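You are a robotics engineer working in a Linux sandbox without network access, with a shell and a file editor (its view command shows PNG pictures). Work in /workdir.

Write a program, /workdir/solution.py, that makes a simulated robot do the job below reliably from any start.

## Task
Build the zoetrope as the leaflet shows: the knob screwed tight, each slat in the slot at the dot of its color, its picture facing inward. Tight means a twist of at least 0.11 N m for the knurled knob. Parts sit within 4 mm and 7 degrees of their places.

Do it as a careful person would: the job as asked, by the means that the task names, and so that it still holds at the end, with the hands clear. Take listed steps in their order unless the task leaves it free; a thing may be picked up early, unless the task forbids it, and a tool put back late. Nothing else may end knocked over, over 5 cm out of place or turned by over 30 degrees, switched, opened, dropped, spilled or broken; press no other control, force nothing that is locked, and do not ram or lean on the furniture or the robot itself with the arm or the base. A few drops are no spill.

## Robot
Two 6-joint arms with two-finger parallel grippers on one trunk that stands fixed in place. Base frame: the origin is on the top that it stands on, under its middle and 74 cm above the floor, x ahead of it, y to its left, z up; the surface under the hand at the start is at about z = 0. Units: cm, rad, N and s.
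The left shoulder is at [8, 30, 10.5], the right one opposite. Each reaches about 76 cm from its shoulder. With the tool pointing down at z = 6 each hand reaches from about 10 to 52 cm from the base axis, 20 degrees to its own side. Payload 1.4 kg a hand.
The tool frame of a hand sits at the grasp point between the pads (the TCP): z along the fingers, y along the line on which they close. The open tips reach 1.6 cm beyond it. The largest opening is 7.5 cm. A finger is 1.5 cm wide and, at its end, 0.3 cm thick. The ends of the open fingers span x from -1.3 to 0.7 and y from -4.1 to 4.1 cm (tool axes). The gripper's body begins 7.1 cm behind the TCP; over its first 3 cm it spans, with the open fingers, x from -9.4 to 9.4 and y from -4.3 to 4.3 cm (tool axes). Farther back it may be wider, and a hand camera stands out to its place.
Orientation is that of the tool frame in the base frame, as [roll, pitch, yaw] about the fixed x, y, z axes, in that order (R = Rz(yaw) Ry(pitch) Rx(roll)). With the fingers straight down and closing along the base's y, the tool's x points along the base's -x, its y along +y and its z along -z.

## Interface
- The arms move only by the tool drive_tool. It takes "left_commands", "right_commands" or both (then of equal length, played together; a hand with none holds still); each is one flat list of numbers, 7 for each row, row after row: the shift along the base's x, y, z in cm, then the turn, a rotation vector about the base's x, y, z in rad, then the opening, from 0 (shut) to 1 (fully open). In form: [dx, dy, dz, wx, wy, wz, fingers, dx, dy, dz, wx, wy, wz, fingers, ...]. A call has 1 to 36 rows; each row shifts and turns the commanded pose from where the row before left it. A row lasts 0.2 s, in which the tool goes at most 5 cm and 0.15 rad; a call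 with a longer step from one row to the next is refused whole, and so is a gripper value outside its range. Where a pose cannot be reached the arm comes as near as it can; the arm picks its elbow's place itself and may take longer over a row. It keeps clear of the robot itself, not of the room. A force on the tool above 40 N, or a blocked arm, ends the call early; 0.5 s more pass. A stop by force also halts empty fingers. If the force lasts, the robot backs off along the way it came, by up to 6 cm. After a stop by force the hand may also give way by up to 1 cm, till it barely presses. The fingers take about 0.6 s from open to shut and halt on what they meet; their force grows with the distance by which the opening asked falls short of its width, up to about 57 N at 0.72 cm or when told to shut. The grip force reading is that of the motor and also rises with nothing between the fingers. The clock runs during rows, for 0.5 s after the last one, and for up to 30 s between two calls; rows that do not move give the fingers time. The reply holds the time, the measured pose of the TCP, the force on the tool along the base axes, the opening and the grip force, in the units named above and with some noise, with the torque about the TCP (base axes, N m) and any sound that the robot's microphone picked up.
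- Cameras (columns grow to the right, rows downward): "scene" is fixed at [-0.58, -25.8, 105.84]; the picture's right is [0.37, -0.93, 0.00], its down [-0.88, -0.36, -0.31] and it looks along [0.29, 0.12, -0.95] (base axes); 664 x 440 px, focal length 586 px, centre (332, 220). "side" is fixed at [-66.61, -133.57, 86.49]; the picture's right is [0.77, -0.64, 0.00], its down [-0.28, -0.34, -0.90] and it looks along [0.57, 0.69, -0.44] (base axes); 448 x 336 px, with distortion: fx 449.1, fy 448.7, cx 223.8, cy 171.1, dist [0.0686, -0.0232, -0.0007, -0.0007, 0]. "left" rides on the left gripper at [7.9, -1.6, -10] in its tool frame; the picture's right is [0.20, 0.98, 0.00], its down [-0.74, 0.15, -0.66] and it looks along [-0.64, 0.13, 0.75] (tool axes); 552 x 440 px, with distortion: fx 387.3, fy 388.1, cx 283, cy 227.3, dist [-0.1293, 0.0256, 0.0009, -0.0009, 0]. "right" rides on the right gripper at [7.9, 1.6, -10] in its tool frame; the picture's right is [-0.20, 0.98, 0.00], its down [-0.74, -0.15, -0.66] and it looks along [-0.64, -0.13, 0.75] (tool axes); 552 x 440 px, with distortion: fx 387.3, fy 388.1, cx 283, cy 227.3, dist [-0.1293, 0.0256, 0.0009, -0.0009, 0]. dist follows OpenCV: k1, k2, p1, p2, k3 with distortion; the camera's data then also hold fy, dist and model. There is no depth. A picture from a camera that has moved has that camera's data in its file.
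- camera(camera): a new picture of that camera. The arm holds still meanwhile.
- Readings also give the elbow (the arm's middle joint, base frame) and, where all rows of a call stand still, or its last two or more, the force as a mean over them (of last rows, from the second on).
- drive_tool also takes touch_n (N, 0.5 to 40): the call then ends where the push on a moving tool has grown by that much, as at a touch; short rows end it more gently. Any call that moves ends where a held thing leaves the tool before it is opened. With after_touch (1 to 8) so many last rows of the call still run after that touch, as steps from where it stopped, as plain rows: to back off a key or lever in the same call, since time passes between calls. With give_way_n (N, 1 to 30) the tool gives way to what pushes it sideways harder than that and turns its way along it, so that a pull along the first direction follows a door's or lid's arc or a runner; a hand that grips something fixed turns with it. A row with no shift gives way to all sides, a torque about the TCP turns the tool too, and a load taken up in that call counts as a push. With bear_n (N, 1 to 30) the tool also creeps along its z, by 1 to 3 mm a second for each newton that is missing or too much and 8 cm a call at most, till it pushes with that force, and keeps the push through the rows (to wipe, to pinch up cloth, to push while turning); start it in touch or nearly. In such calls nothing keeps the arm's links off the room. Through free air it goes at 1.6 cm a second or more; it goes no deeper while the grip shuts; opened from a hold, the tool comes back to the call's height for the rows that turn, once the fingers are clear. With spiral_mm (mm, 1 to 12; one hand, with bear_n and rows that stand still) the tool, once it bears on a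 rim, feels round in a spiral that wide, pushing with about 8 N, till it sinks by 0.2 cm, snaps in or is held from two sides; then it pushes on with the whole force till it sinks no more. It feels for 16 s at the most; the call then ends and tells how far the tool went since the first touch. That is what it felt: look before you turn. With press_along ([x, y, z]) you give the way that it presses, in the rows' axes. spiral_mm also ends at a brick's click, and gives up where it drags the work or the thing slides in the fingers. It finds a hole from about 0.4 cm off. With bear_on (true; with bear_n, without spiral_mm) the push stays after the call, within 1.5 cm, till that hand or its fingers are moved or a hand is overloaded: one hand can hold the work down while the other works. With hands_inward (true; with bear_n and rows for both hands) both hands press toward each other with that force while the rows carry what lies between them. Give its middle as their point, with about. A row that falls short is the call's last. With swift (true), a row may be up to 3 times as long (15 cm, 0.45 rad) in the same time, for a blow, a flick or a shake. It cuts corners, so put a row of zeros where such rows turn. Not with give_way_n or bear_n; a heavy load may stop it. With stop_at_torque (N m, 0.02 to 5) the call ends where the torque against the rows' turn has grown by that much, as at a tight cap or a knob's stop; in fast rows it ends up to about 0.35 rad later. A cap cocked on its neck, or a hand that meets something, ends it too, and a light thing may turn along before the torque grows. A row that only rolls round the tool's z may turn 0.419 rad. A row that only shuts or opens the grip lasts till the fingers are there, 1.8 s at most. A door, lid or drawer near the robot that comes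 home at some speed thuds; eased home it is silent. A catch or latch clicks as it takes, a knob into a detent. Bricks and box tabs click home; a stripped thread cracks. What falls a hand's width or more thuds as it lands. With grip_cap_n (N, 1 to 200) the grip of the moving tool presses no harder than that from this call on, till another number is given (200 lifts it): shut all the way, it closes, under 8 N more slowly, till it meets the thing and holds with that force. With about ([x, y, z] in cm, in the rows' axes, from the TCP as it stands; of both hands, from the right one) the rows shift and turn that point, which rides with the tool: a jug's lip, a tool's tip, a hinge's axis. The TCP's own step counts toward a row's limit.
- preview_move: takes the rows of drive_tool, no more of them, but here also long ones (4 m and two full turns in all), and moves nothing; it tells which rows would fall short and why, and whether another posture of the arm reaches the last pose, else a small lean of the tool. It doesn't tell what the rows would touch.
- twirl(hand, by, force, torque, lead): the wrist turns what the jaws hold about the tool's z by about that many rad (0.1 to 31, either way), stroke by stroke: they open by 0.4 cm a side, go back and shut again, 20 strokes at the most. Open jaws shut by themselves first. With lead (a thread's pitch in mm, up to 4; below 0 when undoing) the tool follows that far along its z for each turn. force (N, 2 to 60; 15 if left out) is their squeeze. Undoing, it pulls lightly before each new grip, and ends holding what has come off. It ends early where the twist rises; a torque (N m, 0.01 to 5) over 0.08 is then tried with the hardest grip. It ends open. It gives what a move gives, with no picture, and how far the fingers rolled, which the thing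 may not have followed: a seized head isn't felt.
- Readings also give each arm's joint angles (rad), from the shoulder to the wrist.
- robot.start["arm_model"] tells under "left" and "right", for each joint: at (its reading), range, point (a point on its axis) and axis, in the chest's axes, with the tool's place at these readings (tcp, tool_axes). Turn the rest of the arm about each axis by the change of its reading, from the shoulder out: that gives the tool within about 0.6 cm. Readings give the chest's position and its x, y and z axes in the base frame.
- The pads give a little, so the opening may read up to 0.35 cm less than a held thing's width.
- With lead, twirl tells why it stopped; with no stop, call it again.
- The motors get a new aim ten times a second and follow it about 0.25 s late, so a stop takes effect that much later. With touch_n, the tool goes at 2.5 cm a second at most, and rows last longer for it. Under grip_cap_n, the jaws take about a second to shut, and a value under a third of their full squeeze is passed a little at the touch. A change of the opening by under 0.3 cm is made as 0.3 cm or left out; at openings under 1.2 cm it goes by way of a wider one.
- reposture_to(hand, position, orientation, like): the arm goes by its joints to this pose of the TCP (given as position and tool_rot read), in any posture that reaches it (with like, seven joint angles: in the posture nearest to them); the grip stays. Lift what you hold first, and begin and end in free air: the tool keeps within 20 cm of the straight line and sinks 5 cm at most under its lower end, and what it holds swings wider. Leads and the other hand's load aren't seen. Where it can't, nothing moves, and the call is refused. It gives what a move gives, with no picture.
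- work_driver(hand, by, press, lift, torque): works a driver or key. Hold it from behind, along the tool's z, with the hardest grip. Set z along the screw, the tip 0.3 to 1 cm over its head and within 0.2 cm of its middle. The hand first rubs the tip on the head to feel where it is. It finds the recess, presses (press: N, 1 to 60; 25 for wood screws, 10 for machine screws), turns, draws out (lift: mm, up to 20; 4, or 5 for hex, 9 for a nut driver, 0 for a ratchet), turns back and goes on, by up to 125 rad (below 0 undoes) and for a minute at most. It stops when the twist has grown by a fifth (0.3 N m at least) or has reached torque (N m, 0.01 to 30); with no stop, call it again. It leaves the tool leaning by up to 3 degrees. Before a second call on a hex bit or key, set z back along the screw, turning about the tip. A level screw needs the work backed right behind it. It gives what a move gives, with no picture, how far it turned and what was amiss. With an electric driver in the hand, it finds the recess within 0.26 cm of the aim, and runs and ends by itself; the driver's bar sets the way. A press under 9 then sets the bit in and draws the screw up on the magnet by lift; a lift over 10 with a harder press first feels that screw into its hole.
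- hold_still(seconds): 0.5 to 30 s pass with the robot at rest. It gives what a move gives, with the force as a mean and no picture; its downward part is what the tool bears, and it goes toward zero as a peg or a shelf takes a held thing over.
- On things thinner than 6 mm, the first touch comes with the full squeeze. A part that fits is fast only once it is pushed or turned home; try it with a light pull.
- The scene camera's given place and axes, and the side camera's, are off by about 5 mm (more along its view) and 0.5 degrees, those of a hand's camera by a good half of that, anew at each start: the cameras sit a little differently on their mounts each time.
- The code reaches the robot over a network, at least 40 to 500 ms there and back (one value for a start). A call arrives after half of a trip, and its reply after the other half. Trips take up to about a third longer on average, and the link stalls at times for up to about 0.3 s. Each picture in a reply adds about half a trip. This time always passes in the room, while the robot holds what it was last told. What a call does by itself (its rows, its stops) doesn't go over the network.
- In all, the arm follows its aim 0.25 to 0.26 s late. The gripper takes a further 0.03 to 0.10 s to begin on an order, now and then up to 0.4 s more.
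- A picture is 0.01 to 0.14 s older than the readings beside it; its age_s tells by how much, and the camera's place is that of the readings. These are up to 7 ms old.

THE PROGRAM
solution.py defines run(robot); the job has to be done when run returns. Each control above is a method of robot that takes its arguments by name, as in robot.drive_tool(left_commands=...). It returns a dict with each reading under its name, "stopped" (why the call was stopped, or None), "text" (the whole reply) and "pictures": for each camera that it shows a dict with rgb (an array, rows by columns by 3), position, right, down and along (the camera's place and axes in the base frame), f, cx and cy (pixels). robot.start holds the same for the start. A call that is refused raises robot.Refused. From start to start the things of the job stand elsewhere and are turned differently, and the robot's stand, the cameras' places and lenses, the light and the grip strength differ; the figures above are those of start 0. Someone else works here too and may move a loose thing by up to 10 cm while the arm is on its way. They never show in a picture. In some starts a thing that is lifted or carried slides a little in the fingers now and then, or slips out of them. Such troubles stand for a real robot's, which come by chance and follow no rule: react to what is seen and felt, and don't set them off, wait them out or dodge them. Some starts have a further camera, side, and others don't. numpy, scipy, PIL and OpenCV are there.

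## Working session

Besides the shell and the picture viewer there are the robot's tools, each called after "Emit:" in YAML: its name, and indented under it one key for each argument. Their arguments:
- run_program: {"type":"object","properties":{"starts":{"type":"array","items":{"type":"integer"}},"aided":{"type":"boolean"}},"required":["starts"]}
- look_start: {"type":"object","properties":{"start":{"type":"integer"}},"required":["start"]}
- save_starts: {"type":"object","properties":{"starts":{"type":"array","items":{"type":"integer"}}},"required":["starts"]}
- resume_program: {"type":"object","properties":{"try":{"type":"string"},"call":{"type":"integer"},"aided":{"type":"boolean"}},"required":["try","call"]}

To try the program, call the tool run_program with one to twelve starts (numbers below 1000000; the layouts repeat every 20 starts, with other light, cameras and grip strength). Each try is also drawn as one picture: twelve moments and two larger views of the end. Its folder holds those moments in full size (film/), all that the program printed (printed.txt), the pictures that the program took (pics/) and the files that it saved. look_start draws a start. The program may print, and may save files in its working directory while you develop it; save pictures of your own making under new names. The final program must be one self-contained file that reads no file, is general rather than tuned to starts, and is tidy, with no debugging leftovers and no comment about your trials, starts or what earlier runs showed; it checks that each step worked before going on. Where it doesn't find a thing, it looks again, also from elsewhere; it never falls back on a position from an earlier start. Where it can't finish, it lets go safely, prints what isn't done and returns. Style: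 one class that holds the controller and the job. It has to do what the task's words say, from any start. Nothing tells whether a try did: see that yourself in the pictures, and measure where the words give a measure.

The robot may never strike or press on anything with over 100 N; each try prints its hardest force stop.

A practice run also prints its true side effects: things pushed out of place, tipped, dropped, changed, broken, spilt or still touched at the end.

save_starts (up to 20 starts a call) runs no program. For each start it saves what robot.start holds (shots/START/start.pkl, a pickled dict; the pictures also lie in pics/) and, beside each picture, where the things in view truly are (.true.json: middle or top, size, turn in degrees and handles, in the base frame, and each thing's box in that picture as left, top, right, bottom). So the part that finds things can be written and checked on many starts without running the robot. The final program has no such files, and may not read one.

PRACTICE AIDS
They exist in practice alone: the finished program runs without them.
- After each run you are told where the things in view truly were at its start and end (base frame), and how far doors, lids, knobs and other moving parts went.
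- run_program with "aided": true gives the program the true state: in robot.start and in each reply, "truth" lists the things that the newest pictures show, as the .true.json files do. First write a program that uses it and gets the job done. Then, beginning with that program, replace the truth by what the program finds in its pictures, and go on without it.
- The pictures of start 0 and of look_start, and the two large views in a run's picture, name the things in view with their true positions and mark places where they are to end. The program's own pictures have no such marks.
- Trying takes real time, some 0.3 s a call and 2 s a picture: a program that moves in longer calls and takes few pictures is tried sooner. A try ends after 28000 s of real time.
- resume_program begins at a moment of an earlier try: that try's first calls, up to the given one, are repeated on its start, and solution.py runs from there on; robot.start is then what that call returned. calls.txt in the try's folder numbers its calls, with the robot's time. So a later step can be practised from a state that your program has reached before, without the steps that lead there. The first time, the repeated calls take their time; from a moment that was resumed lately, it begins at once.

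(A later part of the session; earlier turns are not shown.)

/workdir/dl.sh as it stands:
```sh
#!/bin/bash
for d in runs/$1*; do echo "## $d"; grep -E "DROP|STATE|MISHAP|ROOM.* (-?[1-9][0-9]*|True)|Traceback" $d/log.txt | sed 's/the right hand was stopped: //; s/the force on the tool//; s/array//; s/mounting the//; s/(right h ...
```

Emit:
run_program:
  starts: [1004,65,150,192,297]
  aided: true

```text
start 1004: the program ran to its end; ended at 491 s after 335 calls; force stops 0; side effects: none; picture: runs/029_start1004/film.png
truly, at the start (base frame, cm): zoetrope foot middle [23.9, -9.3, 4.6], turned 8.0 degrees; brass bearing middle [20.0, -35.6, 1.1], turned 79.0 degrees; slotted disc middle [32.2, -43.2, 1.9], turned -101.0 degrees; red slat middle [25.1, 15.3, 5.4], turned -90.0 degrees; orange slat middle [38.3, 22.3, 5.4], turned -90.0 degrees; yellow slat middle [18.5, 22.3, 5.4], turned -90.0 degrees; green slat middle [31.7, 15.3, 5.4], turned -90.0 degrees; teal slat middle [18.5, 8.3, 5.4], turned -90.0 degrees; blue slat middle [38.3, 8.3, 5.4], turned -90.0 degrees; purple slat middle [25.1, 8.3, 5.4], turned -90.0 degrees; pink slat middle [18.5, 15.3, 5.4], turned -90.0 degrees; brown slat middle [31.7, 22.3, 5.4], turned -90.0 degrees; white slat middle [25.1, 22.3, 5.4], turned -90.0 degrees; knurled knob middle [18.0, -45.4, 1.5], turned 79.0 degrees; green audio plug middle [39.1, 33.4, 1.1], turned 90.0 degrees; green audio plug middle [34.1, 31.0, 1.1], turned 90.0 degrees
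truly, at the end (base frame, cm): zoetrope foot middle [20.6, -7.3, 4.6], turned 8.0 degrees; brass bearing middle [20.6, -7.4, 4.2], turned 1.0 degrees; slotted disc middle [20.6, -7.3, 6.4], turned -14.0 degrees; red slat middle [25.1, 15.3, 5.4], turned -90.0 degrees; orange slat middle [38.3, 22.3, 5.4], turned -90.0 degrees; yellow slat middle [18.5, 22.3, 5.4], turned -90.0 degrees; green slat middle [31.7, 15.3, 5.4], turned -90.0 degrees; teal slat middle [18.5, 8.3, 5.4], turned -90.0 degrees; blue slat middle [38.3, 8.3, 5.4], turned -90.0 degrees; purple slat middle [25.1, 8.3, 5.4], turned -90.0 degrees; pink slat middle [18.5, 15.3, 5.4], turned -90.0 degrees; brown slat middle [31.7, 22.3, 5.4], turned -90.0 degrees; white slat middle [25.1, 22.3, 5.4], turned -90.0 degrees; knurled knob middle [20.6, -7.3, 9.7], turned -113.0 degrees; yellow audio plug middle [34.1, 44.2, 1.1], turned 90.0 degrees; yellow audio lead middle [26.1, 45.6, 0.6]
mounting the bearing: the bearing slipped out of the right hand
mounting the bearing: the bearing slipped out of the right hand
mounting the bearing: the bearing slipped out of the right hand
mounting the bearing: the bearing slipped out of the right hand
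mounting the disc: the disc slipped out of the right hand
mounting the disc: the disc slipped out of the right hand
mounting the knob: the knob slipped out of the right hand
The zoetrope is built.

start 65: the program ran to its end; ended at 382 s after 322 calls; force stops 0; side effects: none; picture: runs/029_start65/film.png
truly, at the start (base frame, cm): zoetrope foot middle [29.1, -18.7, 4.6], turned -124.0 degrees; brass bearing middle [26.0, -42.5, 1.1], turned 84.0 degrees; slotted disc middle [38.9, -48.9, 1.9], turned -96.0 degrees; red slat middle [28.3, 9.9, 5.4], turned -88.0 degrees; orange slat middle [41.4, 17.3, 5.4], turned -88.0 degrees; yellow slat middle [21.6, 16.7, 5.4], turned -88.0 degrees; green slat middle [34.9, 10.1, 5.4], turned -88.0 degrees; teal slat middle [21.9, 2.7, 5.4], turned -88.0 degrees; blue slat middle [41.7, 3.3, 5.4], turned -88.0 degrees; purple slat middle [28.5, 2.9, 5.4], turned -88.0 degrees; pink slat middle [21.8, 9.7, 5.4], turned -88.0 degrees; brown slat middle [34.8, 17.1, 5.4], turned -88.0 degrees; white slat middle [28.2, 16.9, 5.4], turned -88.0 degrees; knurled knob middle [24.9, -52.4, 1.5], turned 84.0 degrees; red audio plug middle [39.1, 30.4, 1.1], turned 90.0 degrees; green audio plug middle [39.1, 26.0, 1.1], turned 90.0 degrees
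truly, at the end (base frame, cm): zoetrope foot middle [20.3, -11.8, 4.6], turned -125.0 degrees; brass bearing middle [20.3, -11.8, 4.2], turned -173.0 degrees; slotted disc middle [20.4, -11.8, 6.4], turned -17.0 degrees; red slat middle [28.3, 9.9, 5.4], turned -88.0 degrees; orange slat middle [41.4, 17.3, 5.4], turned -88.0 degrees; yellow slat middle [21.6, 16.7, 5.4], turned -88.0 degrees; green slat middle [34.9, 10.1, 5.4], turned -88.0 degrees; teal slat middle [21.9, 2.7, 5.4], turned -88.0 degrees; blue slat middle [41.7, 3.3, 5.4], turned -88.0 degrees; purple slat middle [28.5, 2.9, 5.4], turned -88.0 degrees; pink slat middle [21.8, 9.7, 5.4], turned -88.0 degrees; brown slat middle [34.8, 17.1, 5.4], turned -88.0 degrees; white slat middle [28.2, 16.9, 5.4], turned -88.0 degrees; knurled knob middle [20.3, -11.8, 9.7], turned 153.0 degrees; yellow audio lead middle [31.1, 40.6, 0.6]; zoetrope tray middle [34.9, -48.5, 0.6], turned -96.0 degrees
mounting the bearing: the bearing slipped out of the right hand
mounting the bearing: the bearing slipped out of the right hand
mounting the bearing: the bearing slipped out of the right hand
mounting the bearing: the bearing slipped out of the right hand
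mounting the disc: the disc slipped out of the right hand
mounting the disc: the disc slipped out of the right hand
mounting the knob: the knob slipped out of the right hand
The zoetrope is built.

start 150: the program ran to its end; ended at 606 s after 374 calls; force stops 0; side effects: none; picture: runs/029_start150/film.png
truly, at the start (base frame, cm): zoetrope foot middle [30.4, -7.9, 4.6], turned 37.0 degrees; brass bearing middle [25.0, -34.5, 1.1], turned 90.0 degrees; slotted disc middle [38.5, -39.5, 1.9], turned -90.0 degrees; red slat middle [32.0, 19.2, 5.4], turned -89.0 degrees; orange slat middle [45.1, 26.4, 5.4], turned -89.0 degrees; yellow slat middle [25.3, 26.1, 5.4], turned -89.0 degrees; green slat middle [38.6, 19.3, 5.4], turned -89.0 degrees; teal slat middle [25.6, 12.1, 5.4], turned -89.0 degrees; blue slat middle [45.4, 12.4, 5.4], turned -89.0 degrees; purple slat middle [32.2, 12.2, 5.4], turned -89.0 degrees; pink slat middle [25.4, 19.1, 5.4], turned -89.0 degrees; brown slat middle [38.3, 26.3, 5.4], turned -89.0 degrees; white slat middle [31.9, 26.2, 5.4], turned -89.0 degrees; knurled knob middle [25.0, -44.5, 1.5], turned 90.0 degrees; green audio plug middle [39.1, 36.0, 1.1], turned 90.0 degrees; green audio plug middle [44.1, 38.4, 1.1], turned 90.0 degrees
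truly, at the end (base frame, cm): zoetrope foot middle [20.2, -7.8, 4.6], turned 37.0 degrees; brass bearing middle [20.2, -7.8, 4.2], turned 170.0 degrees; slotted disc middle [20.2, -7.8, 6.4], turned -9.0 degrees; red slat middle [32.1, 19.2, 5.4], turned -89.0 degrees; orange slat middle [45.1, 26.4, 5.4], turned -89.0 degrees; yellow slat middle [25.3, 26.1, 5.4], turned -89.0 degrees; green slat middle [38.6, 19.3, 5.4], turned -89.0 degrees; teal slat middle [25.6, 12.1, 5.4], turned -89.0 degrees; blue slat middle [45.4, 12.4, 5.4], turned -89.0 degrees; purple slat middle [32.2, 12.2, 5.4], turned -89.0 degrees; pink slat middle [25.5, 19.1, 5.4], turned -89.0 degrees; brown slat middle [38.7, 26.3, 5.4], turned -89.0 degrees; white slat middle [31.9, 26.2, 5.4], turned -89.0 degrees; knurled knob middle [20.2, -7.8, 9.7], turned 148.0 degrees; blue audio lead middle [31.1, 46.2, 0.6]; red audio lead middle [31.1, 41.8, 0.6]
mounting the bearing: the bearing slipped out of the right hand
mounting the bearing: the bearing slipped out of the right hand
mounting the bearing: the bearing slipped out of the right hand
mounting the bearing: the bearing slipped out of the right hand
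mounting the disc: the disc slipped out of the right hand
mounting the disc: the disc slipped out of the right hand
mounting the knob: the knob slipped out of the right hand
The zoetrope is built.

start 192: the program ran to its end; ended at 526 s after 357 calls; force stops 0; side effects: none; picture: runs/029_start192/film.png
truly, at the start (base frame, cm): zoetrope foot middle [25.8, -21.7, 4.6], turned -178.0 degrees; brass bearing middle [18.5, -38.4, 1.1], turned 92.0 degrees; slotted disc middle [32.1, -43.0, 1.9], turned -88.0 degrees; red slat middle [26.4, 14.5, 5.4], turned -90.0 degrees; orange slat middle [39.6, 21.5, 5.4], turned -90.0 degrees; yellow slat middle [19.8, 21.5, 5.4], turned -90.0 degrees; green slat middle [33.0, 14.5, 5.4], turned -90.0 degrees; teal slat middle [19.8, 7.5, 5.4], turned -90.0 degrees; blue slat middle [39.6, 7.5, 5.4], turned -90.0 degrees; purple slat middle [26.4, 7.5, 5.4], turned -90.0 degrees; pink slat middle [19.8, 14.5, 5.4], turned -90.0 degrees; brown slat middle [33.0, 21.5, 5.4], turned -90.0 degrees; white slat middle [26.4, 21.5, 5.4], turned -90.0 degrees; knurled knob middle [18.8, -48.4, 1.5], turned 92.0 degrees; green audio plug middle [39.1, 33.4, 1.1], turned 90.0 degrees; green audio plug middle [34.1, 31.0, 1.1], turned 90.0 degrees
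truly, at the end (base frame, cm): zoetrope foot middle [20.5, -7.6, 4.6], turned -180.0 degrees; brass bearing middle [20.5, -7.7, 4.2], turned 110.0 degrees; slotted disc middle [20.5, -7.7, 6.4], turned 2.0 degrees; red slat middle [26.4, 14.5, 5.4], turned -90.0 degrees; orange slat middle [39.6, 21.5, 5.4], turned -90.0 degrees; yellow slat middle [19.8, 21.5, 5.4], turned -90.0 degrees; green slat middle [33.0, 14.5, 5.4], turned -90.0 degrees; teal slat middle [19.8, 7.5, 5.4], turned -90.0 degrees; blue slat middle [39.6, 7.5, 5.4], turned -90.0 degrees; purple slat middle [26.4, 7.5, 5.4], turned -90.0 degrees; pink slat middle [19.8, 14.5, 5.4], turned -90.0 degrees; brown slat middle [33.0, 21.5, 5.4], turned -90.0 degrees; white slat middle [26.4, 21.5, 5.4], turned -90.0 degrees; knurled knob middle [20.5, -7.6, 9.7], turned -142.0 degrees; yellow audio plug middle [34.1, 44.2, 1.1], turned 90.0 degrees; yellow audio lead middle [26.1, 45.6, 0.6]
mounting the bearing: the bearing slipped out of the right hand
mounting the bearing: the right hand was stopped: stopped in row 8 (right hand): t
mounting the bearing: the bearing slipped out of the right hand
mounting the bearing: the bearing slipped out of the right hand
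mounting the bearing: the bearing slipped out of the right hand
mounting the disc: the disc slipped out of the right hand
mounting the disc: the disc slipped out of the right hand
mounting the knob: the knob slipped out of the right hand
The zoetrope is built.

start 297: the program ran to its end; ended at 435 s after 347 calls; force stops 0; side effects: none; picture: runs/029_start297/film.png
truly, at the start (base frame, cm): zoetrope foot middle [21.3, -18.0, 4.6], turned -22.0 degrees; brass bearing middle [21.0, -41.8, 1.1], turned 84.0 degrees; slotted disc middle [33.8, -48.2, 1.9], turned -96.0 degrees; red slat middle [26.4, 9.5, 5.4], turned -90.0 degrees; orange slat middle [39.6, 16.5, 5.4], turned -90.0 degrees; yellow slat middle [19.8, 16.5, 5.4], turned -90.0 degrees; green slat middle [33.0, 9.5, 5.4], turned -90.0 degrees; teal slat middle [19.8, 2.5, 5.4], turned -90.0 degrees; blue slat middle [39.6, 2.5, 5.4], turned -90.0 degrees; purple slat middle [26.4, 2.5, 5.4], turned -90.0 degrees; pink slat middle [19.8, 9.5, 5.4], turned -90.0 degrees; brown slat middle [33.0, 16.5, 5.4], turned -90.0 degrees; white slat middle [26.4, 16.5, 5.4], turned -90.0 degrees; knurled knob middle [19.9, -51.7, 1.5], turned 84.0 degrees; green audio plug middle [39.1, 28.4, 1.1], turned 90.0 degrees; red audio plug middle [39.1, 32.8, 1.1], turned 90.0 degrees
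truly, at the end (base frame, cm): zoetrope foot middle [20.8, -12.1, 4.6], turned -23.0 degrees; brass bearing middle [20.9, -33.1, 0.7], turned -50.0 degrees; slotted disc middle [33.8, -48.2, 1.9], turned -96.0 degrees; red slat middle [26.4, 9.5, 5.4], turned -90.0 degrees; orange slat middle [39.6, 16.5, 5.4], turned -90.0 degrees; yellow slat middle [19.8, 16.5, 5.4], turned -90.0 degrees; green slat middle [33.0, 9.5, 5.4], turned -90.0 degrees; teal slat middle [19.8, 2.5, 5.4], turned -90.0 degrees; blue slat middle [39.6, 2.5, 5.4], turned -90.0 degrees; purple slat middle [26.4, 2.5, 5.4], turned -90.0 degrees; pink slat middle [19.8, 9.5, 5.4], turned -90.0 degrees; brown slat middle [33.0, 16.5, 5.4], turned -90.0 degrees; white slat middle [26.4, 16.5, 5.4], turned -90.0 degrees; knurled knob middle [19.9, -51.7, 1.5], turned 84.0 degrees; zoetrope tray middle [29.9, -47.8, 0.6], turned -96.0 degrees; yellow audio lead middle [26.1, 40.6, 0.6]
mounting the bearing: the bearing slipped out of the right hand
mounting the bearing: the bearing slipped out of the right hand
mounting the bearing: the right hand was stopped: stopped in row 2 (right hand): t
mounting the bearing: the right hand was stopped: stopped in row 2 (right hand): t
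mounting the bearing: the right hand was stopped: stopped in row 2 (right hand): t
mounting the bearing: the right hand was stopped: stopped in row 2 (right hand): t
mounting the bearing: the right hand was stopped: stopped in row 2 (right hand): t
mounting the bearing: the right hand was stopped: stopped in row 2 (right hand): t
mounting the bearing: the right hand was stopped: stopped in row 2 (right hand): t
mounting the bearing: the right hand was stopped: stopped in row 2 (right hand): t
mounting the bearing: the right hand was stopped: stopped in row 2 (right hand): t
mounting the bearing: the right hand was stopped: stopped in row 2 (right hand): t
mounting the bearing: the right hand was stopped: stopped in row 2 (right hand): t
mounting the bearing: the right hand was stopped: stopped in row 2 (right hand): t
Not done: mounting the bearing, mounting the disc, mounting the knob
```

```bash
cd /workdir && ls && wc -l src/*.py && cat build.sh && ./dl.sh 029_start297 | tail -60
```

```text
M.py
base.py
build.sh
data.py
dl.sh
draw.py
ed.py
fv.py
geo.py
kin.py
lg.sh
lib.py
model0.py
mont.py
pic.py
pics
pv.py
runs
shots
solution.py
solution_024.py.bak
src
src_024
start0
t_br2.py
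t_brass.py
t_clut.py
t_coarse.py
t_col.py
t_col2.py
t_col3.py
t_dims.py
t_disc.py
t_ep.py
t_fall.py
t_fall2.py
t_fall3.py
t_fing.py
t_fing2.py
t_foot.py
t_foot2.py
t_held.py
t_held2.py
t_hole.py
t_id.py
t_ins.py
t_ins2.py
t_lie.py
t_r3.py
t_reach.py
t_reach2.py
t_seat.py
t_stat.py
t_strip.py
t_tray.py
t_tray2.py
t_x.py
v
vis.py
x_a.py
x_drop.py
x_move.py
x_reach.py
x_tip.py
x_truthsort.py
  427 src/a_core.py
  202 src/b_kit.py
  867 src/c_job.py
   92 src/z_dev.py
 1588 total
#!/bin/bash
# build.sh [upto] [extra.py]   |  build.sh final
cd /workdir
cat src/a_core.py src/b_kit.py src/c_job.py > solution.py
if [ "$1" != final ]; then
  echo "UPTO = ${1:-99}" >> solution.py
  if [ -n "$2" ]; then sed -e "/^#EXTRA/r $2" src/z_dev.py >> solution.py; else cat src/z_dev.py >> solution.py; fi
fi
python3 -c "import ast;ast.parse(open('/workdir/solution.py').read())"
## runs/029_start297
[62 t78] DROP bearing at [ 20.88 -32.8    6.21] d 8.3
[77 t97] STATE 77 bearing None [([19.7, -32.4, 1.2], 16.0, 90)]
[81 t100] STATE 81 bearing None [([19.7, -32.4, 1.2], 16.0, 90)]
[83 t102] STATE 83 bearing None [([19.7, -32.4, 1.2], 16.0, 90)]
[88 t110] STATE 88 bearing (([ 20.22, -32.93,   1.06]), 88, -75) [([19.7, -32.4, 1.2], 16.0, 90)]
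[102 t131] STATE 102 bearing None [([21.1, -42.0, 1.1], -81.0, 180)]
[112 t144] DROP bearing at [ 20.85 -31.17   6.22] d 10.7
[125 t162] STATE 125 bearing None [([20.9, -33.1, 0.7], -50.0, 180)]
[129 t165] STATE 129 bearing None [([20.9, -33.1, 0.7], -50.0, 180)]
[131 t168] STATE 131 bearing None [([20.9, -33.1, 0.7], -50.0, 180)]
[135 t170]   ROOM bearing -10 False
[138 t177] MISHAP  bearing stopped in row 2 :  changed by as much as was asked; the commanded pose now lies on the 
[149 t192] STATE 149 bearing None [([20.9, -33.1, 0.7], -50.0, 180)]
[153 t193]   ROOM bearing -10 False
[156 t200] MISHAP  bearing stopped in row 2 :  changed by as much as was asked; the commanded pose now lies on the 
[167 t214] STATE 167 bearing None [([20.9, -33.1, 0.7], -50.0, 180)]
[171 t216]   ROOM bearing -10 False
[174 t222] MISHAP  bearing stopped in row 2 :  changed by as much as was asked; the commanded pose now lies on the 
[185 t237] STATE 185 bearing None [([20.9, -33.1, 0.7], -50.0, 180)]
[189 t239]   ROOM bearing -10 False
[194 t246] MISHAP  bearing stopped in row 2 :  changed by as much as was asked; the commanded pose now lies on the 
[205 t261] STATE 205 bearing None [([20.9, -33.1, 0.7], -50.0, 180)]
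[209 t262]   ROOM bearing -10 False
[214 t270] MISHAP  bearing stopped in row 2 :  changed by as much as was asked; the commanded pose now lies on the 
[225 t284] STATE 225 bearing None [([20.9, -33.1, 0.7], -50.0, 180)]
[229 t286]   ROOM bearing -10 False
[232 t292] MISHAP  bearing stopped in row 2 :  changed by as much as was asked; the commanded pose now lies on the 
[243 t307] STATE 243 bearing None [([20.9, -33.1, 0.7], -50.0, 180)]
[247 t309]   ROOM bearing -20 False
[250 t315] MISHAP  bearing stopped in row 2 :  changed by as much as was asked; the commanded pose now lies on the 
[261 t330] STATE 261 bearing None [([20.9, -33.1, 0.7], -50.0, 180)]
[265 t331]   ROOM bearing -10 False
[268 t338] MISHAP  bearing stopped in row 2 :  changed by as much as was asked; the commanded pose now lies on the 
[279 t353] STATE 279 bearing None [([20.9, -33.1, 0.7], -50.0, 180)]
[283 t354]   ROOM bearing -20 False
[288 t361] MISHAP  bearing stopped in row 2 :  changed by as much as was asked; the commanded pose now lies on the 
[299 t376] STATE 299 bearing None [([20.9, -33.1, 0.7], -50.0, 180)]
[303 t378]   ROOM bearing -10 False
[306 t384] MISHAP  bearing stopped in row 2 :  changed by as much as was asked; the commanded pose now lies on the 
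[317 t399] STATE 317 bearing None [([20.9, -33.1, 0.7], -50.0, 180)]
[321 t400]   ROOM bearing -10 False
[324 t406] MISHAP  bearing stopped in row 2 :  changed by as much as was asked; the commanded pose now lies on the 
[335 t421] STATE 335 bearing None [([20.9, -33.1, 0.7], -50.0, 180)]
[339 t423]   ROOM bearing -10 False
[344 t430] MISHAP  bearing stopped in row 2 :  changed by as much as was asked; the commanded pose now lies on the 
```

```bash
cd /workdir && cat src/c_job.py
```

```text
# ---------------------------------------------------------------- the job

WORK_X = 20.0
CARRY_HEIGHT, RIGHT_CLEAR, LEFT_CLEAR, SLAT_CLEAR = 6.2, 13.0, 18.0, 20.5
SLAT_GRIP = np.array([0, 0.2, 8.4]), attitude(-90 * DEG, 21 * DEG)
SPINDLE_GRIP, HUB_GRIP = 6.8, MOUNTED_PLATE + 2.9
KNOB_TORQUE = 0.16
TIP_LEAN = 37 * DEG
CRAMPED = 0.16
WORK_AZIMUTH, DRAG_RANGE = 50 * DEG, (10 * DEG, 84 * DEG)
SLOT_TRIES = (0, 0), (0, 0), (-0.08, 0.1), (0.08, -0.1), (0, 0.25), (0, -0.25), (-0.18, 0), (0.18, 0)
ATTEMPTS = 5

# How far a pose may be off, as three shifts and three turns.
RESTING_BRASS = np.array([1, 1, 0.25, 0.02, 0.02, 0.3])
FALLEN_BRASS = np.array([2, 2, 1.5, 0.2, 0.2, 0.3])
HELD_ROUND = np.array([0.2, 0.2, 0.5, 0.03, 0.03, 0.05])
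HELD_SLAT = np.array([0.1, 0.05, 0.05, 0.008, 0.02, 0.01])
SLAT_SWING = np.array([0.002, 0.002, 0.002, 0.03, 0.001, 0.001])


class Mishap(Exception):
    """A step did not work, but may if it is tried again."""


class Zoetrope:
    def __init__(self, robot):
        self.robot = robot
        self.left, self.right = self.hands = self.new_hand("left", LEFT_CLEAR), self.new_hand("right", RIGHT_CLEAR)
        self.note(robot.start)
        self.foot = self.new_thing("foot", foot_model(), 0.0, 0.81)
        self.bearing = self.new_thing("bearing", bearing_model(), TRAY_FLOOR, 2.55, brass=True)
        self.knob = self.new_thing("knob", knob_model(), TRAY_FLOOR, 2.55, brass=True)
        self.disc = self.new_thing("disc", disc_model(), TRAY_FLOOR + PLATE_THICKNESS, 3.35, shape=disc_outline(),
                                   turns=np.arange(-180, 180, 6) * DEG)
        self.tray = self.new_thing("slat tray", tray_model(range(10)), TRAY_FLOOR, turns=np.arange(-9, 10, 4.5) * DEG)
        self.slat = self.new_thing("slat", None, TRAY_FLOOR, 0.4)
        self.sockets = {}
        self.grey = tone(TRAY_GREY)
        self.in_tray = list(COLOURS)
        self.seated = []

    def new_hand(self, name, clear):
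        """A hand's error is the turn and the rise that take its readings to the truth."""
        start = self.robot.start
        chest = np.array(start["chest position"], float), rot(rotvec(np.array(start["chest axes"], float).T))
        view = make_view(start["pictures"][name])
        mount = compose(invert(self.read_pose(start, name)), (view.eye, view.axes))
        return Record(name=name, arm=arm_geometry(start["arm_model"][name], chest), read_mount=mount, mount=mount,
                      error=(np.eye(3), 0.0), known_errors=[], opening=1.0, load=None, clear=clear)

    @staticmethod
    def new_thing(name, part, height, width=None, brass=False, shape=None, turns=(0.0,)):
        return Record(name=name, part=part, height=height, width=width, brass=brass, shape=shape, turns=turns,
                      pose=None, home=None, released=False, fallen=None, tilt=None)

    def fallen_form(self, thing, tilt):
        """A brass part as it may rest after a fall."""
        part = tipped_model(thing.part, 0.53 if thing is self.bearing else 0.33, tilt)
        form = self.new_thing(thing.name, part, TRAY_FLOOR + BRASS_RADIUS, thing.width, True, turns=np.arange(0, 360, 30) * DEG)
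        form.tilt = tilt
        return form

    # ------------------------------------------------------------ moving

    @staticmethod
    def read_pose(reply, name):
        return np.array(reply[name + "_position"], float), Rotation.from_euler("xyz", reply[name + "_tool_rot"]).as_matrix()

    def note(self, reply):
        for hand in self.hands:
            hand.read = self.read_pose(reply, hand.name)
            hand.gap, hand.angles = reply[hand.name + "_opening"], reply[hand.name + "_joint angles"]
        return reply

    @staticmethod
    def tool(hand):
        return hand.read[0] + hand.error[1] * Z, hand.error[0] @ hand.read[1]

    @staticmethod
    def as_read(hand, pose):
        return pose[0] - hand.error[1] * Z, hand.error[0].T @ pose[1]

    def drive(self, hand, rows, **options):
        """Plays rows of shift and turn; tells why they were stopped, if they were."""
        for first in range(0, len(rows), 36):
            numbers = [float(n) for row in rows[first:first + 36] for n in (*row, hand.opening)]
            reply = self.note(self.robot.drive_tool(**{hand.name + "_commands": numbers}, **options))
            if reply["stopped"] or "out of reach" in reply["text"]:
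                return reply["stopped"] or "out of reach"
        return None

    def move(self, hand, *goals, step=2.5, **options):
        """Takes the tool through the goals in straight lines."""
        rows = []
        start = last = hand.read
        for goal in [self.as_read(hand, goal) for goal in goals]:
            count = 1 + int(max(np.linalg.norm(goal[0] - start[0]) / step, np.linalg.norm(rotvec(goal[1] @ start[1].T)) / 0.1))
            for k in range(count):
                pose = eased(hand.arm, between(start, goal, (k + 1) / count))
                row = np.r_[pose[0] - last[0], rotvec(pose[1] @ last[1].T)]
                pieces = 1 + int(np.linalg.norm(row[3:]) / 0.14)
                rows += [row / pieces] * pieces
                last = pose
            start = goal
        return self.drive(hand, rows, **options)

    def reaches(self, hand, goal):
        """Whether the tool gets to this very pose, within the joints' limits and clear of the robot."""
        point, turn = self.as_read(hand, goal)
        if strain(hand.arm, (point, turn)) > 0.01:
            return False
        row = [*(point - hand.read[0]), *rotvec(turn @ hand.read[1].T), hand.opening]
        return "fall short" not in self.robot.preview_move(**{hand.name + "_commands": [float(n) for n in row]})["text"]

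    def go(self, hand, *goals, **options):
        """A move that is meant to touch nothing."""
        stop = self.move(hand, *goals, **options)
        if hand.load:
            self.check_hold(hand)
        if stop:
            raise Mishap(f"the {hand.name} hand was stopped: {stop}")

    def rise(self, hand, height, **options):
        point, turn = self.tool(hand)
        if point[2] < height - 0.3:
            self.go(hand, (at_height(point, height), turn), **options)

    def travel(self, hand, goal, height=None):
        """Up to a clear height, across (well away from the shoulder), and down to the goal."""
        self.recall(hand, goal)
        start, base = self.tool(hand), hand.arm.points[0]
        way = [start, goal]
        middle = between(start, goal, 0.5)
        if apart(middle, [base]) < min(16, apart(start, [base]) - 0.5, apart(goal, [base]) - 0.5):
            way.insert(1, (base + 18 * unit(at_height(middle[0] - base, 0)), middle[1]))
        heights = [start[0][2], 0, goal[0][2]] if len(way) == 3 else [start[0][2], goal[0][2]]
        way = [(at_height(point, max(height or hand.clear, z)), turn) for (point, turn), z in zip(way, heights)]
        self.go(hand, *(way if apart(start, goal) > 1.5 else []), goal)

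    def fingers(self, hand, gap, **options):
        hand.opening = gap / 7.5
        self.drive(hand, [np.zeros(6)] * 3, **options)

    @staticmethod
    def feels(hand, thing):
        return max(thing.width - 0.45, 0.4 * thing.width) < hand.gap < thing.width + (0.05 if thing.brass else 0.3)

    def grasp(self, hand, thing, **options):
        self.fingers(hand, 0, **options)
        if not self.feels(hand, thing):
            raise Mishap(f"the {hand.name} hand missed the {thing.name}")

    def take(self, hand, thing, pose, put_back):
        self.grasp(hand, thing)
        grip = compose(invert(self.tool(hand)), pose)
        hand.load = Record(thing=thing, rough_grip=grip, grip=grip, slid=0.0, put_back=put_back)

    def held(self, hand):
        return compose(self.tool(hand), hand.load.grip)

    def check_hold(self, hand):
        thing = hand.load.thing
        if not self.feels(hand, thing):
            hand.load, thing.released = None, True
            raise Mishap(f"the {thing.name} slipped out of the {hand.name} hand")

    def release(self, hand):
        """Opens a little and goes straight up."""
        hand.load = None
        if hand.opening == 0:
            self.fingers(hand, hand.gap + 1.8, grip_cap_n=200)
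        self.rise(hand, hand.clear)

    def unjam(self, hand):
        """Lifts, by its joints, a hand that has been pushed past one of their limits."""
        point, turn = eased(hand.arm, (at_height(hand.read[0], max(hand.clear, hand.read[0][2])), hand.read[1]))
        self.note(self.robot.reposture_to(hand=hand.name, position=point.tolist(), like=list(hand.angles),
                                          orientation=Rotation.from_matrix(turn).as_euler("xyz").tolist()))

    def downward(self, point):
        """The right tool's attitude over a point, turned so that its camera clears the shoulder."""
        return attitude(bearing_of(point - self.right.arm.points[0]) - 35 * DEG)

    def over(self, thing, height, back=0.0):
        turn = self.downward(thing.pose[0])
        return at_height(thing.pose[0], height) + back * turn[:, 0], turn

    def park(self, hand):
        side = 1 if hand is self.left else -1
        self.travel(hand, (hand.arm.points[0] * [1, 1, 0] + [24, side * 16, 19], attitude(side * 20 * DEG, 10 * DEG)), 19)

    # ------------------------------------------------------------ seeing

    def picture(self, camera):
        return make_view(self.robot.camera(camera=camera)["pictures"][camera])

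    def look(self, hand):
        view = self.picture(hand.name)
        hand.read = compose((view.eye, view.axes), invert(hand.read_mount))
        view.doubt = self.recall(hand, hand.read)
        self.aim_view(hand, view)
        if hand.load:
            self.follow_load(hand, view)
        mask_solids(view)
        return view

    def aim_view(self, hand, view):
        tool = self.tool(hand)
        view.eye, view.axes = compose(tool, hand.mount)
        view.pivot = tool[0]
        view.solids = moved(finger_model(hand.gap), tool).solids

    def follow_load(self, hand, view):
        """Finds where the held part is now, for it may have slid in the fingers."""
        load, tool = hand.load, self.tool(hand)
        found = (self.fit_slat if load.thing is self.slat else self.fit_round)(view, load, tool)
        if found.share > 0.5:
            load.grip = compose(invert(tool), found.pose)
        view.solids += moved(model(solids=[post(1.4, 0, 2)]) if load.thing.brass else load.thing.part, self.held(hand)).solids

    @staticmethod
    def fit_round(view, load, tool):
        part, prior = load.thing.part, compose(tool, load.rough_grip)
        if load.thing.brass:
            starts = [fit(brass_only(view), part, prior, HELD_ROUND, (20, 14, 10, 6, 5)).pose]
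        else:
            starts = [shifted(prior, -slide * prior[1][:, 2]) for slide in np.arange(0, 1.6, 0.3)]
        return best(fit(view, part, prior, HELD_ROUND, (4, 3, 2, 2), start) for start in starts)

    def fit_slat(self, view, load, tool):
        """A slat that has slid may also have swung between the pads."""
        around = joined(*[moved(standing_slat(), self.slot(colour)) for colour in self.seated],
                        *[moved(thing.part, thing.pose) for thing in (self.disc, self.tray)])
        view = Record(**{**vars(view), "solids": view.solids + around.solids})
        prior = compose(tool, load.rough_grip)
        slide = slat_slide(view, prior)
        prior = shifted(prior, -slide * prior[1][:, 2])
        load.slid += slide
        if load.slid > 0.2:
            prior = fit(view, load.thing.part, prior, SLAT_SWING, (10, 8, 6, 5), pivot=tool[0]).pose
        load.rough_grip = compose(invert(tool), prior)
        return fit(view, load.thing.part, prior, HELD_SLAT, (3, 2, 2), pivot=tool[0])

    def calibrate(self, hand):
        """Finds where the camera truly sits, from the fingers' outline against what passes behind them."""
        brightest = make_view(self.robot.start["pictures"][hand.name]).rgb
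        part = finger_model(hand.gap)
        part.solids = part.solids[1:]
        for shift in (NONE, -6 * X, 6 * Y, -6 * Y + 4 * X):
            if shift.any():
                self.go(hand, shifted(self.tool(hand), shift))
            view = self.picture(hand.name)
            view.rgb = brightest = np.where((view.rgb.sum(2) > brightest.sum(2))[..., None], view.rgb, brightest)
            view.tone = tone(cv2.GaussianBlur(view.rgb, (0, 0), 0.8))
            view.eye, view.axes = hand.read_mount
            start = max((search(view, part, upright(z * Z), 0.9, 0.06) for z in np.arange(-0.8, 0.81, 0.1)),
                        key=lambda found: found[0])[1]
            found = fit(view, part, upright(NONE), [0.3] * 3 + [0.005] * 3, (5, 3, 2), start)
            if found.share > 0.8:
                hand.mount = compose(invert(found.pose), hand.read_mount)
                return
        raise Mishap(f"the {hand.name} camera doesn't see its fingers clearly")

    @staticmethod
    def rough_place(view, thing, around, reach):
        """The best match of the thing's probes near a pose: (score, pose)."""
        if thing.shape is None:
            return search(view, thing.part, around, reach, 0.35, thing.turns)
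        return search(view, thing.part, search(view, thing.shape, around, reach, 0.5)[1], 1.3, 0.3, thing.turns)

    @staticmethod
    def exact_place(view, thing, rough, spread=RESTING_BRASS):
        if thing.brass:
            flat = brass_only(view)
            priors = [spun(rough, turn) for turn in thing.turns]
            return best(fit(view, thing.part, prior, spread, (2, 2), fit(flat, thing.part, prior, spread, (16, 10, 6, 5)).pose)
                        for prior in priors)
        spread = [0.7, 0.7, 12 * view.doubt, view.doubt, view.doubt, 0.04]
        ahead = unit(at_height(rough[0] - view.eye, 0))
        tilts = view.doubt * np.array([NONE, ahead, -ahead, np.cross(Z, ahead), np.cross(ahead, Z)])
        point, turn = best(fit(view, thing.part, rough, spread, (14, 12, 10, 6, 5), (rough[0], rot(tilt) @ rough[1]), view.pivot)
                           for tilt in tilts).pose
        starts = [rough] + [(point, rot(tilt) @ turn) for tilt in (*0.4 * tilts, *0.8 * tilts[3:])]
        return best(fit(view, thing.part, rough, spread, (4, 3, 2, 2), start, view.pivot) for start in starts)

    def sight(self, hand, thing, view, reach=2.5):
        """Finds the thing near where it was, in the hand's picture. Large things also show the hand's error."""
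        found = self.exact_place(view, thing, thing.pose)
        if found.share < 0.7 or found.count < 10:
            again = self.exact_place(view, thing, self.rough_place(view, thing, thing.pose, reach)[1])
            found = max(found, again, key=lambda result: result.share)
            if found.share < 0.55 or found.count < 25:
                return False
        point, turn = found.pose
        if thing is self.disc:
            turn = turn @ turn_by_dots(view, thing.part, found.pose)
        if not thing.brass:
< truncated lines 301-548 >
...he part on the spindle, at the height of its seat."""
        hand = self.right
        self.travel(hand, self.viewpoint(hand, axis))
        view = self.look(hand)
        rough = upright(at_height(axis.pose[0], seat))
        if not thing.brass:
            rough = self.rough_place(view, thing, rough, 1.0)[1]
        found = self.exact_place(view, thing, rough)
        if found.share < 0.6 or apart(found.pose, rough) > 1 or abs(found.pose[0][2] - seat) > 0.4:
            return False
        thing.pose, thing.height = upright(at_height(found.pose[0], seat), bearing_of(found.pose[1][:, 0])), seat
        return True

    def mount(self, thing, grip_height, axis, seat):
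        """Puts a part onto the spindle; axis is the thing that shows where the spindle is."""
        hand = self.right
        if thing.released and self.sits(thing, axis, seat):
            return
        if axis is self.foot:
            self.set_at_work_place(axis)
        else:
            self.find(hand, axis)
        self.home_in(hand, axis, lambda: self.over(axis, SPINDLE_TIP + 3), 0.3)
        underside = PLATE_THICKNESS if thing is self.disc else 0
        self.pick(thing, grip_height)
        self.rise(hand, CARRY_HEIGHT)
        self.look(hand)
        away = unit(at_height(thing.pose[0] - axis.pose[0], 0))
        if apart(thing.pose, axis.pose) > 22:
            self.travel(hand, self.carrying(shifted(axis.pose, 18 * away), self.held(hand)[0][2]), CARRY_HEIGHT)
        self.travel(hand, self.carrying(axis.pose, SPINDLE_TIP + underside + 1.8), hand.clear + 1)
        for _ in range(5):
            if thing.brass:
                self.watch(hand, axis)
            else:
                self.look(hand)
            goal = self.carrying(axis.pose, SPINDLE_TIP + underside + 0.4)
            if apart(goal, self.tool(hand)) < 0.1 and abs(goal[0][2] - self.tool(hand)[0][2]) < 0.3:
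                break
            self.go(hand, goal)
        self.lower(seat)
        self.release(hand)
        thing.released = True
        if not self.sits(thing, axis, seat):
            raise Mishap(f"the {thing.name} is not seen on the spindle")

    def mount_bearing(self):
        self.find(self.right, self.disc)
        self.mount(self.bearing, TRAY_FLOOR + 1.9, self.foot, COLLAR_TOP)
        self.foot.part = joined(self.foot.part, model(solids=[post(1.3, COLLAR_TOP, COLLAR_TOP + BEARING_HEIGHT)]))

    def mount_disc(self):
        self.mount(self.disc, TRAY_FLOOR + 2.6, self.foot, MOUNTED_PLATE)

    def mount_knob(self):
        self.mount(self.knob, TRAY_FLOOR + 1.9, self.disc, THREAD_START)
        self.disc.part = disc_model(with_knob=True)

    def tighten_knob(self):
        hand, disc = self.right, self.disc
        self.find(hand, disc)
        for turns in range(12):
            self.home_in(hand, disc, lambda: self.over(disc, max(THREAD_START - 0.16 * turns, KNOB_SEAT) + 1.9), 0.15, touch_n=12)
            reply = self.note(self.robot.twirl(hand=hand.name, by=10, force=15, torque=KNOB_TORQUE, lead=1.0))
            self.fingers(hand, 4.8)
            if "twist" in (reply["stopped"] or ""):
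                self.rise(hand, hand.clear)
                if self.sits(self.knob, disc, KNOB_SEAT):
                    return
                break
        raise Mishap("the knob is not tight on its seat")

    def azimuth(self, colour):
        return wrap(bearing_of(self.disc.pose[1][:, 0]) + SLOT_ANGLE[colour])

    def turn_by_hub(self):
        """Turns the bare disc till the first slot faces the left arm."""
        hand, disc = self.right, self.disc
        for _ in range(5):
            hand.opening = 5.5 / 7.5
            self.set_at_work_place(disc)
            needed = wrap(WORK_AZIMUTH - self.azimuth(LEAFLET_ORDER[0]))
            if abs(needed) < 6 * DEG:
                self.park(hand)
                return
            angle = np.clip(needed, -100 * DEG, 100 * DEG)
            turn = rot((35 * DEG - angle / 2) * Z) @ self.downward(disc.pose[0])
            self.home_in(hand, disc, lambda: (at_height(disc.pose[0], hand.clear - 1), turn), 0.4)
            self.home_in(hand, disc, lambda: (at_height(disc.pose[0], HUB_GRIP), turn), 0.15, touch_n=12)
            self.grasp(hand, disc, grip_cap_n=20)
            self.go(hand, (self.tool(hand)[0], rot(angle * Z) @ turn))
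            disc.pose = disc.pose[0], rot(angle * Z) @ disc.pose[1]
            self.release(hand)
        raise Mishap("the disc doesn't turn")

    # ------------------------------------------------------------ slats

    def colour_scores(self, view):
        """How well each colour fits the slat in each of the tray's sockets."""
        tray = self.tray
        sockets = [compose(tray.pose, upright(spot)) for spot in TRAY_SOCKETS]
        self.grey = np.median(pixels(view.tone, project(view, probes_in_sight(view, tray.part, tray.pose)[:, 1])), axis=0)
        slats = [moved(standing_slat(), socket).solids[0] for socket in sockets]
        vivid = [0.5 if colour == "white" else 1 for colour in COLOURS]
        return np.array([max(colour_match(view, socket, self.grey, slats[:k] + slats[k + 1:]), key=lambda row: max(row * vivid))
                         for k, socket in enumerate(sockets)])

    def sort_slats(self):
        """Tells which colour stands in which socket of the tray.

        How the tray seems to shift between the side views also shows the hand's error about the vertical.
        """
        hand, tray = self.left, self.tray
        self.find(hand, tray)
        scores, seen = 0, []
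        for aside in (0, 6, -7):
            self.travel(hand, self.viewpoint(hand, tray, aside))
            scores = scores + self.colour_scores(self.watch(hand, tray))
            seen.append((self.tool(hand)[0], tray.pose[0]))
        sockets, colours = linear_sum_assignment(-scores)
        if np.sort(scores[sockets, colours])[1] < 0.5:
            raise Mishap("the slats' colours are not clear")
        self.sockets = {list(COLOURS)[colour]: socket for socket, colour in zip(sockets, colours)}
        walked, drift = np.subtract(seen[2], seen[1])
        turn = rot(np.clip(wrap(bearing_of(walked) - bearing_of(walked - drift)), -0.12, 0.12) * Z)
        hand.known_errors = [(where, (turn @ error[0], error[1]), doubt) for where, error, doubt in hand.known_errors]
        tray.pose = seen[2][0] + turn @ (tray.pose[0] - seen[2][0]), turn @ tray.pose[1]
        self.watch(hand, tray)
        self.park(hand)

    def socket(self, colour):
        return compose(self.tray.pose, upright(TRAY_SOCKETS[self.sockets[colour]]))

    def slot(self, colour):
        return compose(self.disc.pose, slot_pose(colour))

    def update_models(self):
        self.tray.part = tray_model([self.sockets[colour] for colour in self.in_tray])
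        self.disc.part = disc_model(self.seated, True)

    def reach_slat(self, holder, socket, gap, back=0.0):
        """Sets the open fingers round the top of the slat in a socket, after a look from so far back."""
        hand = self.left
        hand.opening = gap / 7.5

        def stance(above, behind=0.0):
            return compose(socket(), shifted(SLAT_GRIP, above * Z + behind * Y))

        self.travel(hand, stance(4.3, back))
        if not self.sight(hand, holder, self.look(hand)):
            self.find(hand, holder)
            self.travel(hand, stance(4.3, back))
            self.watch(hand, holder)
        if apart(self.tool(hand), stance(4.3, back)) > 0.5:
            self.home_in(hand, holder, lambda: stance(4.3, back), 0.3)
        if back:
            self.go(hand, stance(4.3))
        self.home_in(hand, holder, lambda: stance(0), 0.15, touch_n=12)

    def take_slat(self, colour):
        hand = self.left
        self.reach_slat(self.tray, lambda: self.socket(colour), 3.6, max(0, -1.2 * TRAY_SOCKETS[self.sockets[colour]][1]))

        def put_back():
            self.insert_slat(self.tray, lambda: self.socket(colour), 0)
            self.in_tray.append(colour)
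            self.update_models()

        point, axes = compose(invert(self.tool(hand)), self.socket(colour))
        between_pads = point * [1, 0, 1], swing(axes[:, 0], np.sign(axes[1, 0]) * Y) @ axes
        self.slat.part = slat_model(colour)
        self.take(hand, self.slat, self.socket(colour), put_back)
        hand.load.rough_grip = hand.load.grip = between_pads
        self.in_tray.remove(colour)
        self.update_models()
        self.go(hand, shifted(self.tool(hand), 2.2 * Z), step=0.6)

    def insert_slat(self, holder, socket, outside):
        """Stands the held slat in a socket, coming from so far outside it."""
        hand = self.left

        def stance(out, above, along=0.0):
            return compose(compose(socket(), upright([out, along, SOCKET_HEIGHT + above])), invert(hand.load.grip))

        self.travel(hand, stance(outside, 2.2), SLAT_CLEAR)
        self.watch(hand, holder)
        if strain(hand.arm, self.as_read(hand, stance(0, 0.6))) > 5 * DEG:
            raise Mishap("the slot is out of the left hand's reach")
        self.home_in(hand, holder, lambda: stance(0.6 * outside, 1.2), 0.5)
        for out, along in SLOT_TRIES:
            self.home_in(hand, holder, lambda: stance(out, 0.6, along), 0.08)
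            self.move(hand, shifted(self.tool(hand), -(SOCKET_HEIGHT + 1.3) * Z), step=0.4, touch_n=8)
            self.check_hold(hand)
            self.sight(hand, holder, self.look(hand))
            if abs(self.held(hand)[0][2] - holder.height) < 0.4 and apart(self.held(hand), socket()) < 0.4:
                return
            self.rise(hand, stance(0, 0.6)[0][2])
        raise Mishap(f"the slat doesn't go into the {holder.name}")

    def drag(self, angle):
        """Turns the disc by the seated slat that the left hand holds."""
        hand, disc = self.left, self.disc
        axis = upright(disc.pose[0])
        local = compose(invert(axis), shifted(self.tool(hand), 0.15 * Z))
        count = 1 + int(abs(angle) / (5 * DEG))
        disc.pose = disc.pose[0], rot(angle * Z) @ disc.pose[1]
        self.go(hand, *[compose(upright(axis[0], angle * (k + 1) / count), local) for k in range(count)])

    def way_round(self, colour):
        """The turn that brings a slot to the work place, in a direction in which slats keep coming to hand."""
        short = wrap(WORK_AZIMUTH - self.azimuth(colour))
        for angle in (short, short - np.sign(short) * 2 * np.pi):
            if all(self.within_reach(share * angle) for share in np.linspace(0, 1, 30)):
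                return angle
        return short

    def within_reach(self, turn=0.0):
        return [c for c in self.seated if DRAG_RANGE[0] - 3 * DEG < wrap(self.azimuth(c) + turn) < DRAG_RANGE[1] + 5 * DEG]

    def drag_towards(self, colour, by):
        now = self.azimuth(by)
        self.drag(np.clip(now + self.way_round(colour), *DRAG_RANGE) - now)

    def bring_round(self, colour):
        """Turns the disc, by the seated slats, till this colour's slot is at the work place."""
        for _ in range(8):
            if abs(wrap(WORK_AZIMUTH - self.azimuth(colour))) < 12 * DEG:
                return
            if not self.seated:
                self.park(self.left)
                self.turn_by_hub()
                continue
            if not self.within_reach():
                break
            handle = (min if self.way_round(colour) > 0 else max)(self.within_reach(), key=self.azimuth)
            self.reach_slat(self.disc, lambda: self.slot(handle), 2.8)
            self.grasp(self.left, self.slat)
            self.drag_towards(colour, handle)
            self.release(self.left)
            self.watch(self.left, self.disc)
        raise Mishap("the disc doesn't turn")

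    def stands(self, colour, view):
        """Whether the picture shows the slat of this colour standing in its slot."""
        neighbours = [moved(standing_slat(0.4), self.slot(c)).solids[0] for c in self.seated if c != colour]
        return colour_match(view, self.slot(colour), self.grey, neighbours)[:, list(COLOURS).index(colour)].max() > 0.3

    def check_slat(self, colour):
        hand, disc = self.left, self.disc
        if self.stands(colour, self.watch(hand, disc)):
            return
        for aside in (0, 4, -4):
            self.travel(hand, shifted(self.viewpoint(hand, disc), aside * X + 4 * Z))
            if self.stands(colour, self.watch(hand, disc)):
                return
        raise Mishap(f"the {colour} slat is not seen in its slot")

    def mount_slat(self, colour):
        hand = self.left
        if colour in self.in_tray:
            self.bring_round(colour)
            self.take_slat(colour)
        if hand.load:
            self.insert_slat(self.disc, lambda: self.slot(colour), 2.5)
            hand.load = None
            self.seated.append(colour)
            self.update_models()
            following = [c for c in LEAFLET_ORDER if c not in self.seated]
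            if following:
                self.drag_towards(following[0], colour)
            self.release(hand)
        elif colour in self.seated:
            self.find(hand, self.disc)
        else:
            raise Mishap(f"the {colour} slat is lost")
        self.check_slat(colour)

    # ------------------------------------------------------------ the whole job

    def steps(self):
        return [("calibrating the cameras", self.prepare), ("sorting the slats", self.sort_slats),
                ("placing the foot", lambda: self.set_at_work_place(self.foot)), ("mounting the bearing", self.mount_bearing),
                ("mounting the disc", self.mount_disc), ("mounting the knob", self.mount_knob),
                ("tightening the knob", self.tighten_knob), ("turning the disc", self.turn_by_hub),
                *[(f"mounting the {c} slat", lambda c=c: self.mount_slat(c)) for c in LEAFLET_ORDER]]

    def free_hands(self):
        """Puts back what the hands hold and takes them up and out of the work."""
        for hand in self.hands:
            if hand.load:
                hand.load.put_back()
            if not self.attempt("letting go", lambda: self.release(hand)):
                self.unjam(hand)

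    def attempt(self, name, step):
        try:
            step()
            return True
        except (Mishap, self.robot.Refused) as trouble:
            print(f"{name}: {trouble}")
            return False

    def complete(self, name, step):
        for _ in range(ATTEMPTS):
            if self.attempt(name, step):
                return True
            self.attempt("freeing the hands", self.free_hands)
        return False

    def run(self):
        left_over = self.steps()
        while left_over and self.complete(*left_over[0]):
            left_over.pop(0)
        for hand in self.hands:
            self.attempt("clearing away", lambda: self.park(hand))
        print("Not done: " + ", ".join(name for name, _ in left_over) if left_over else "The zoetrope is built.")


def run(robot):
    Zoetrope(robot).run()
```

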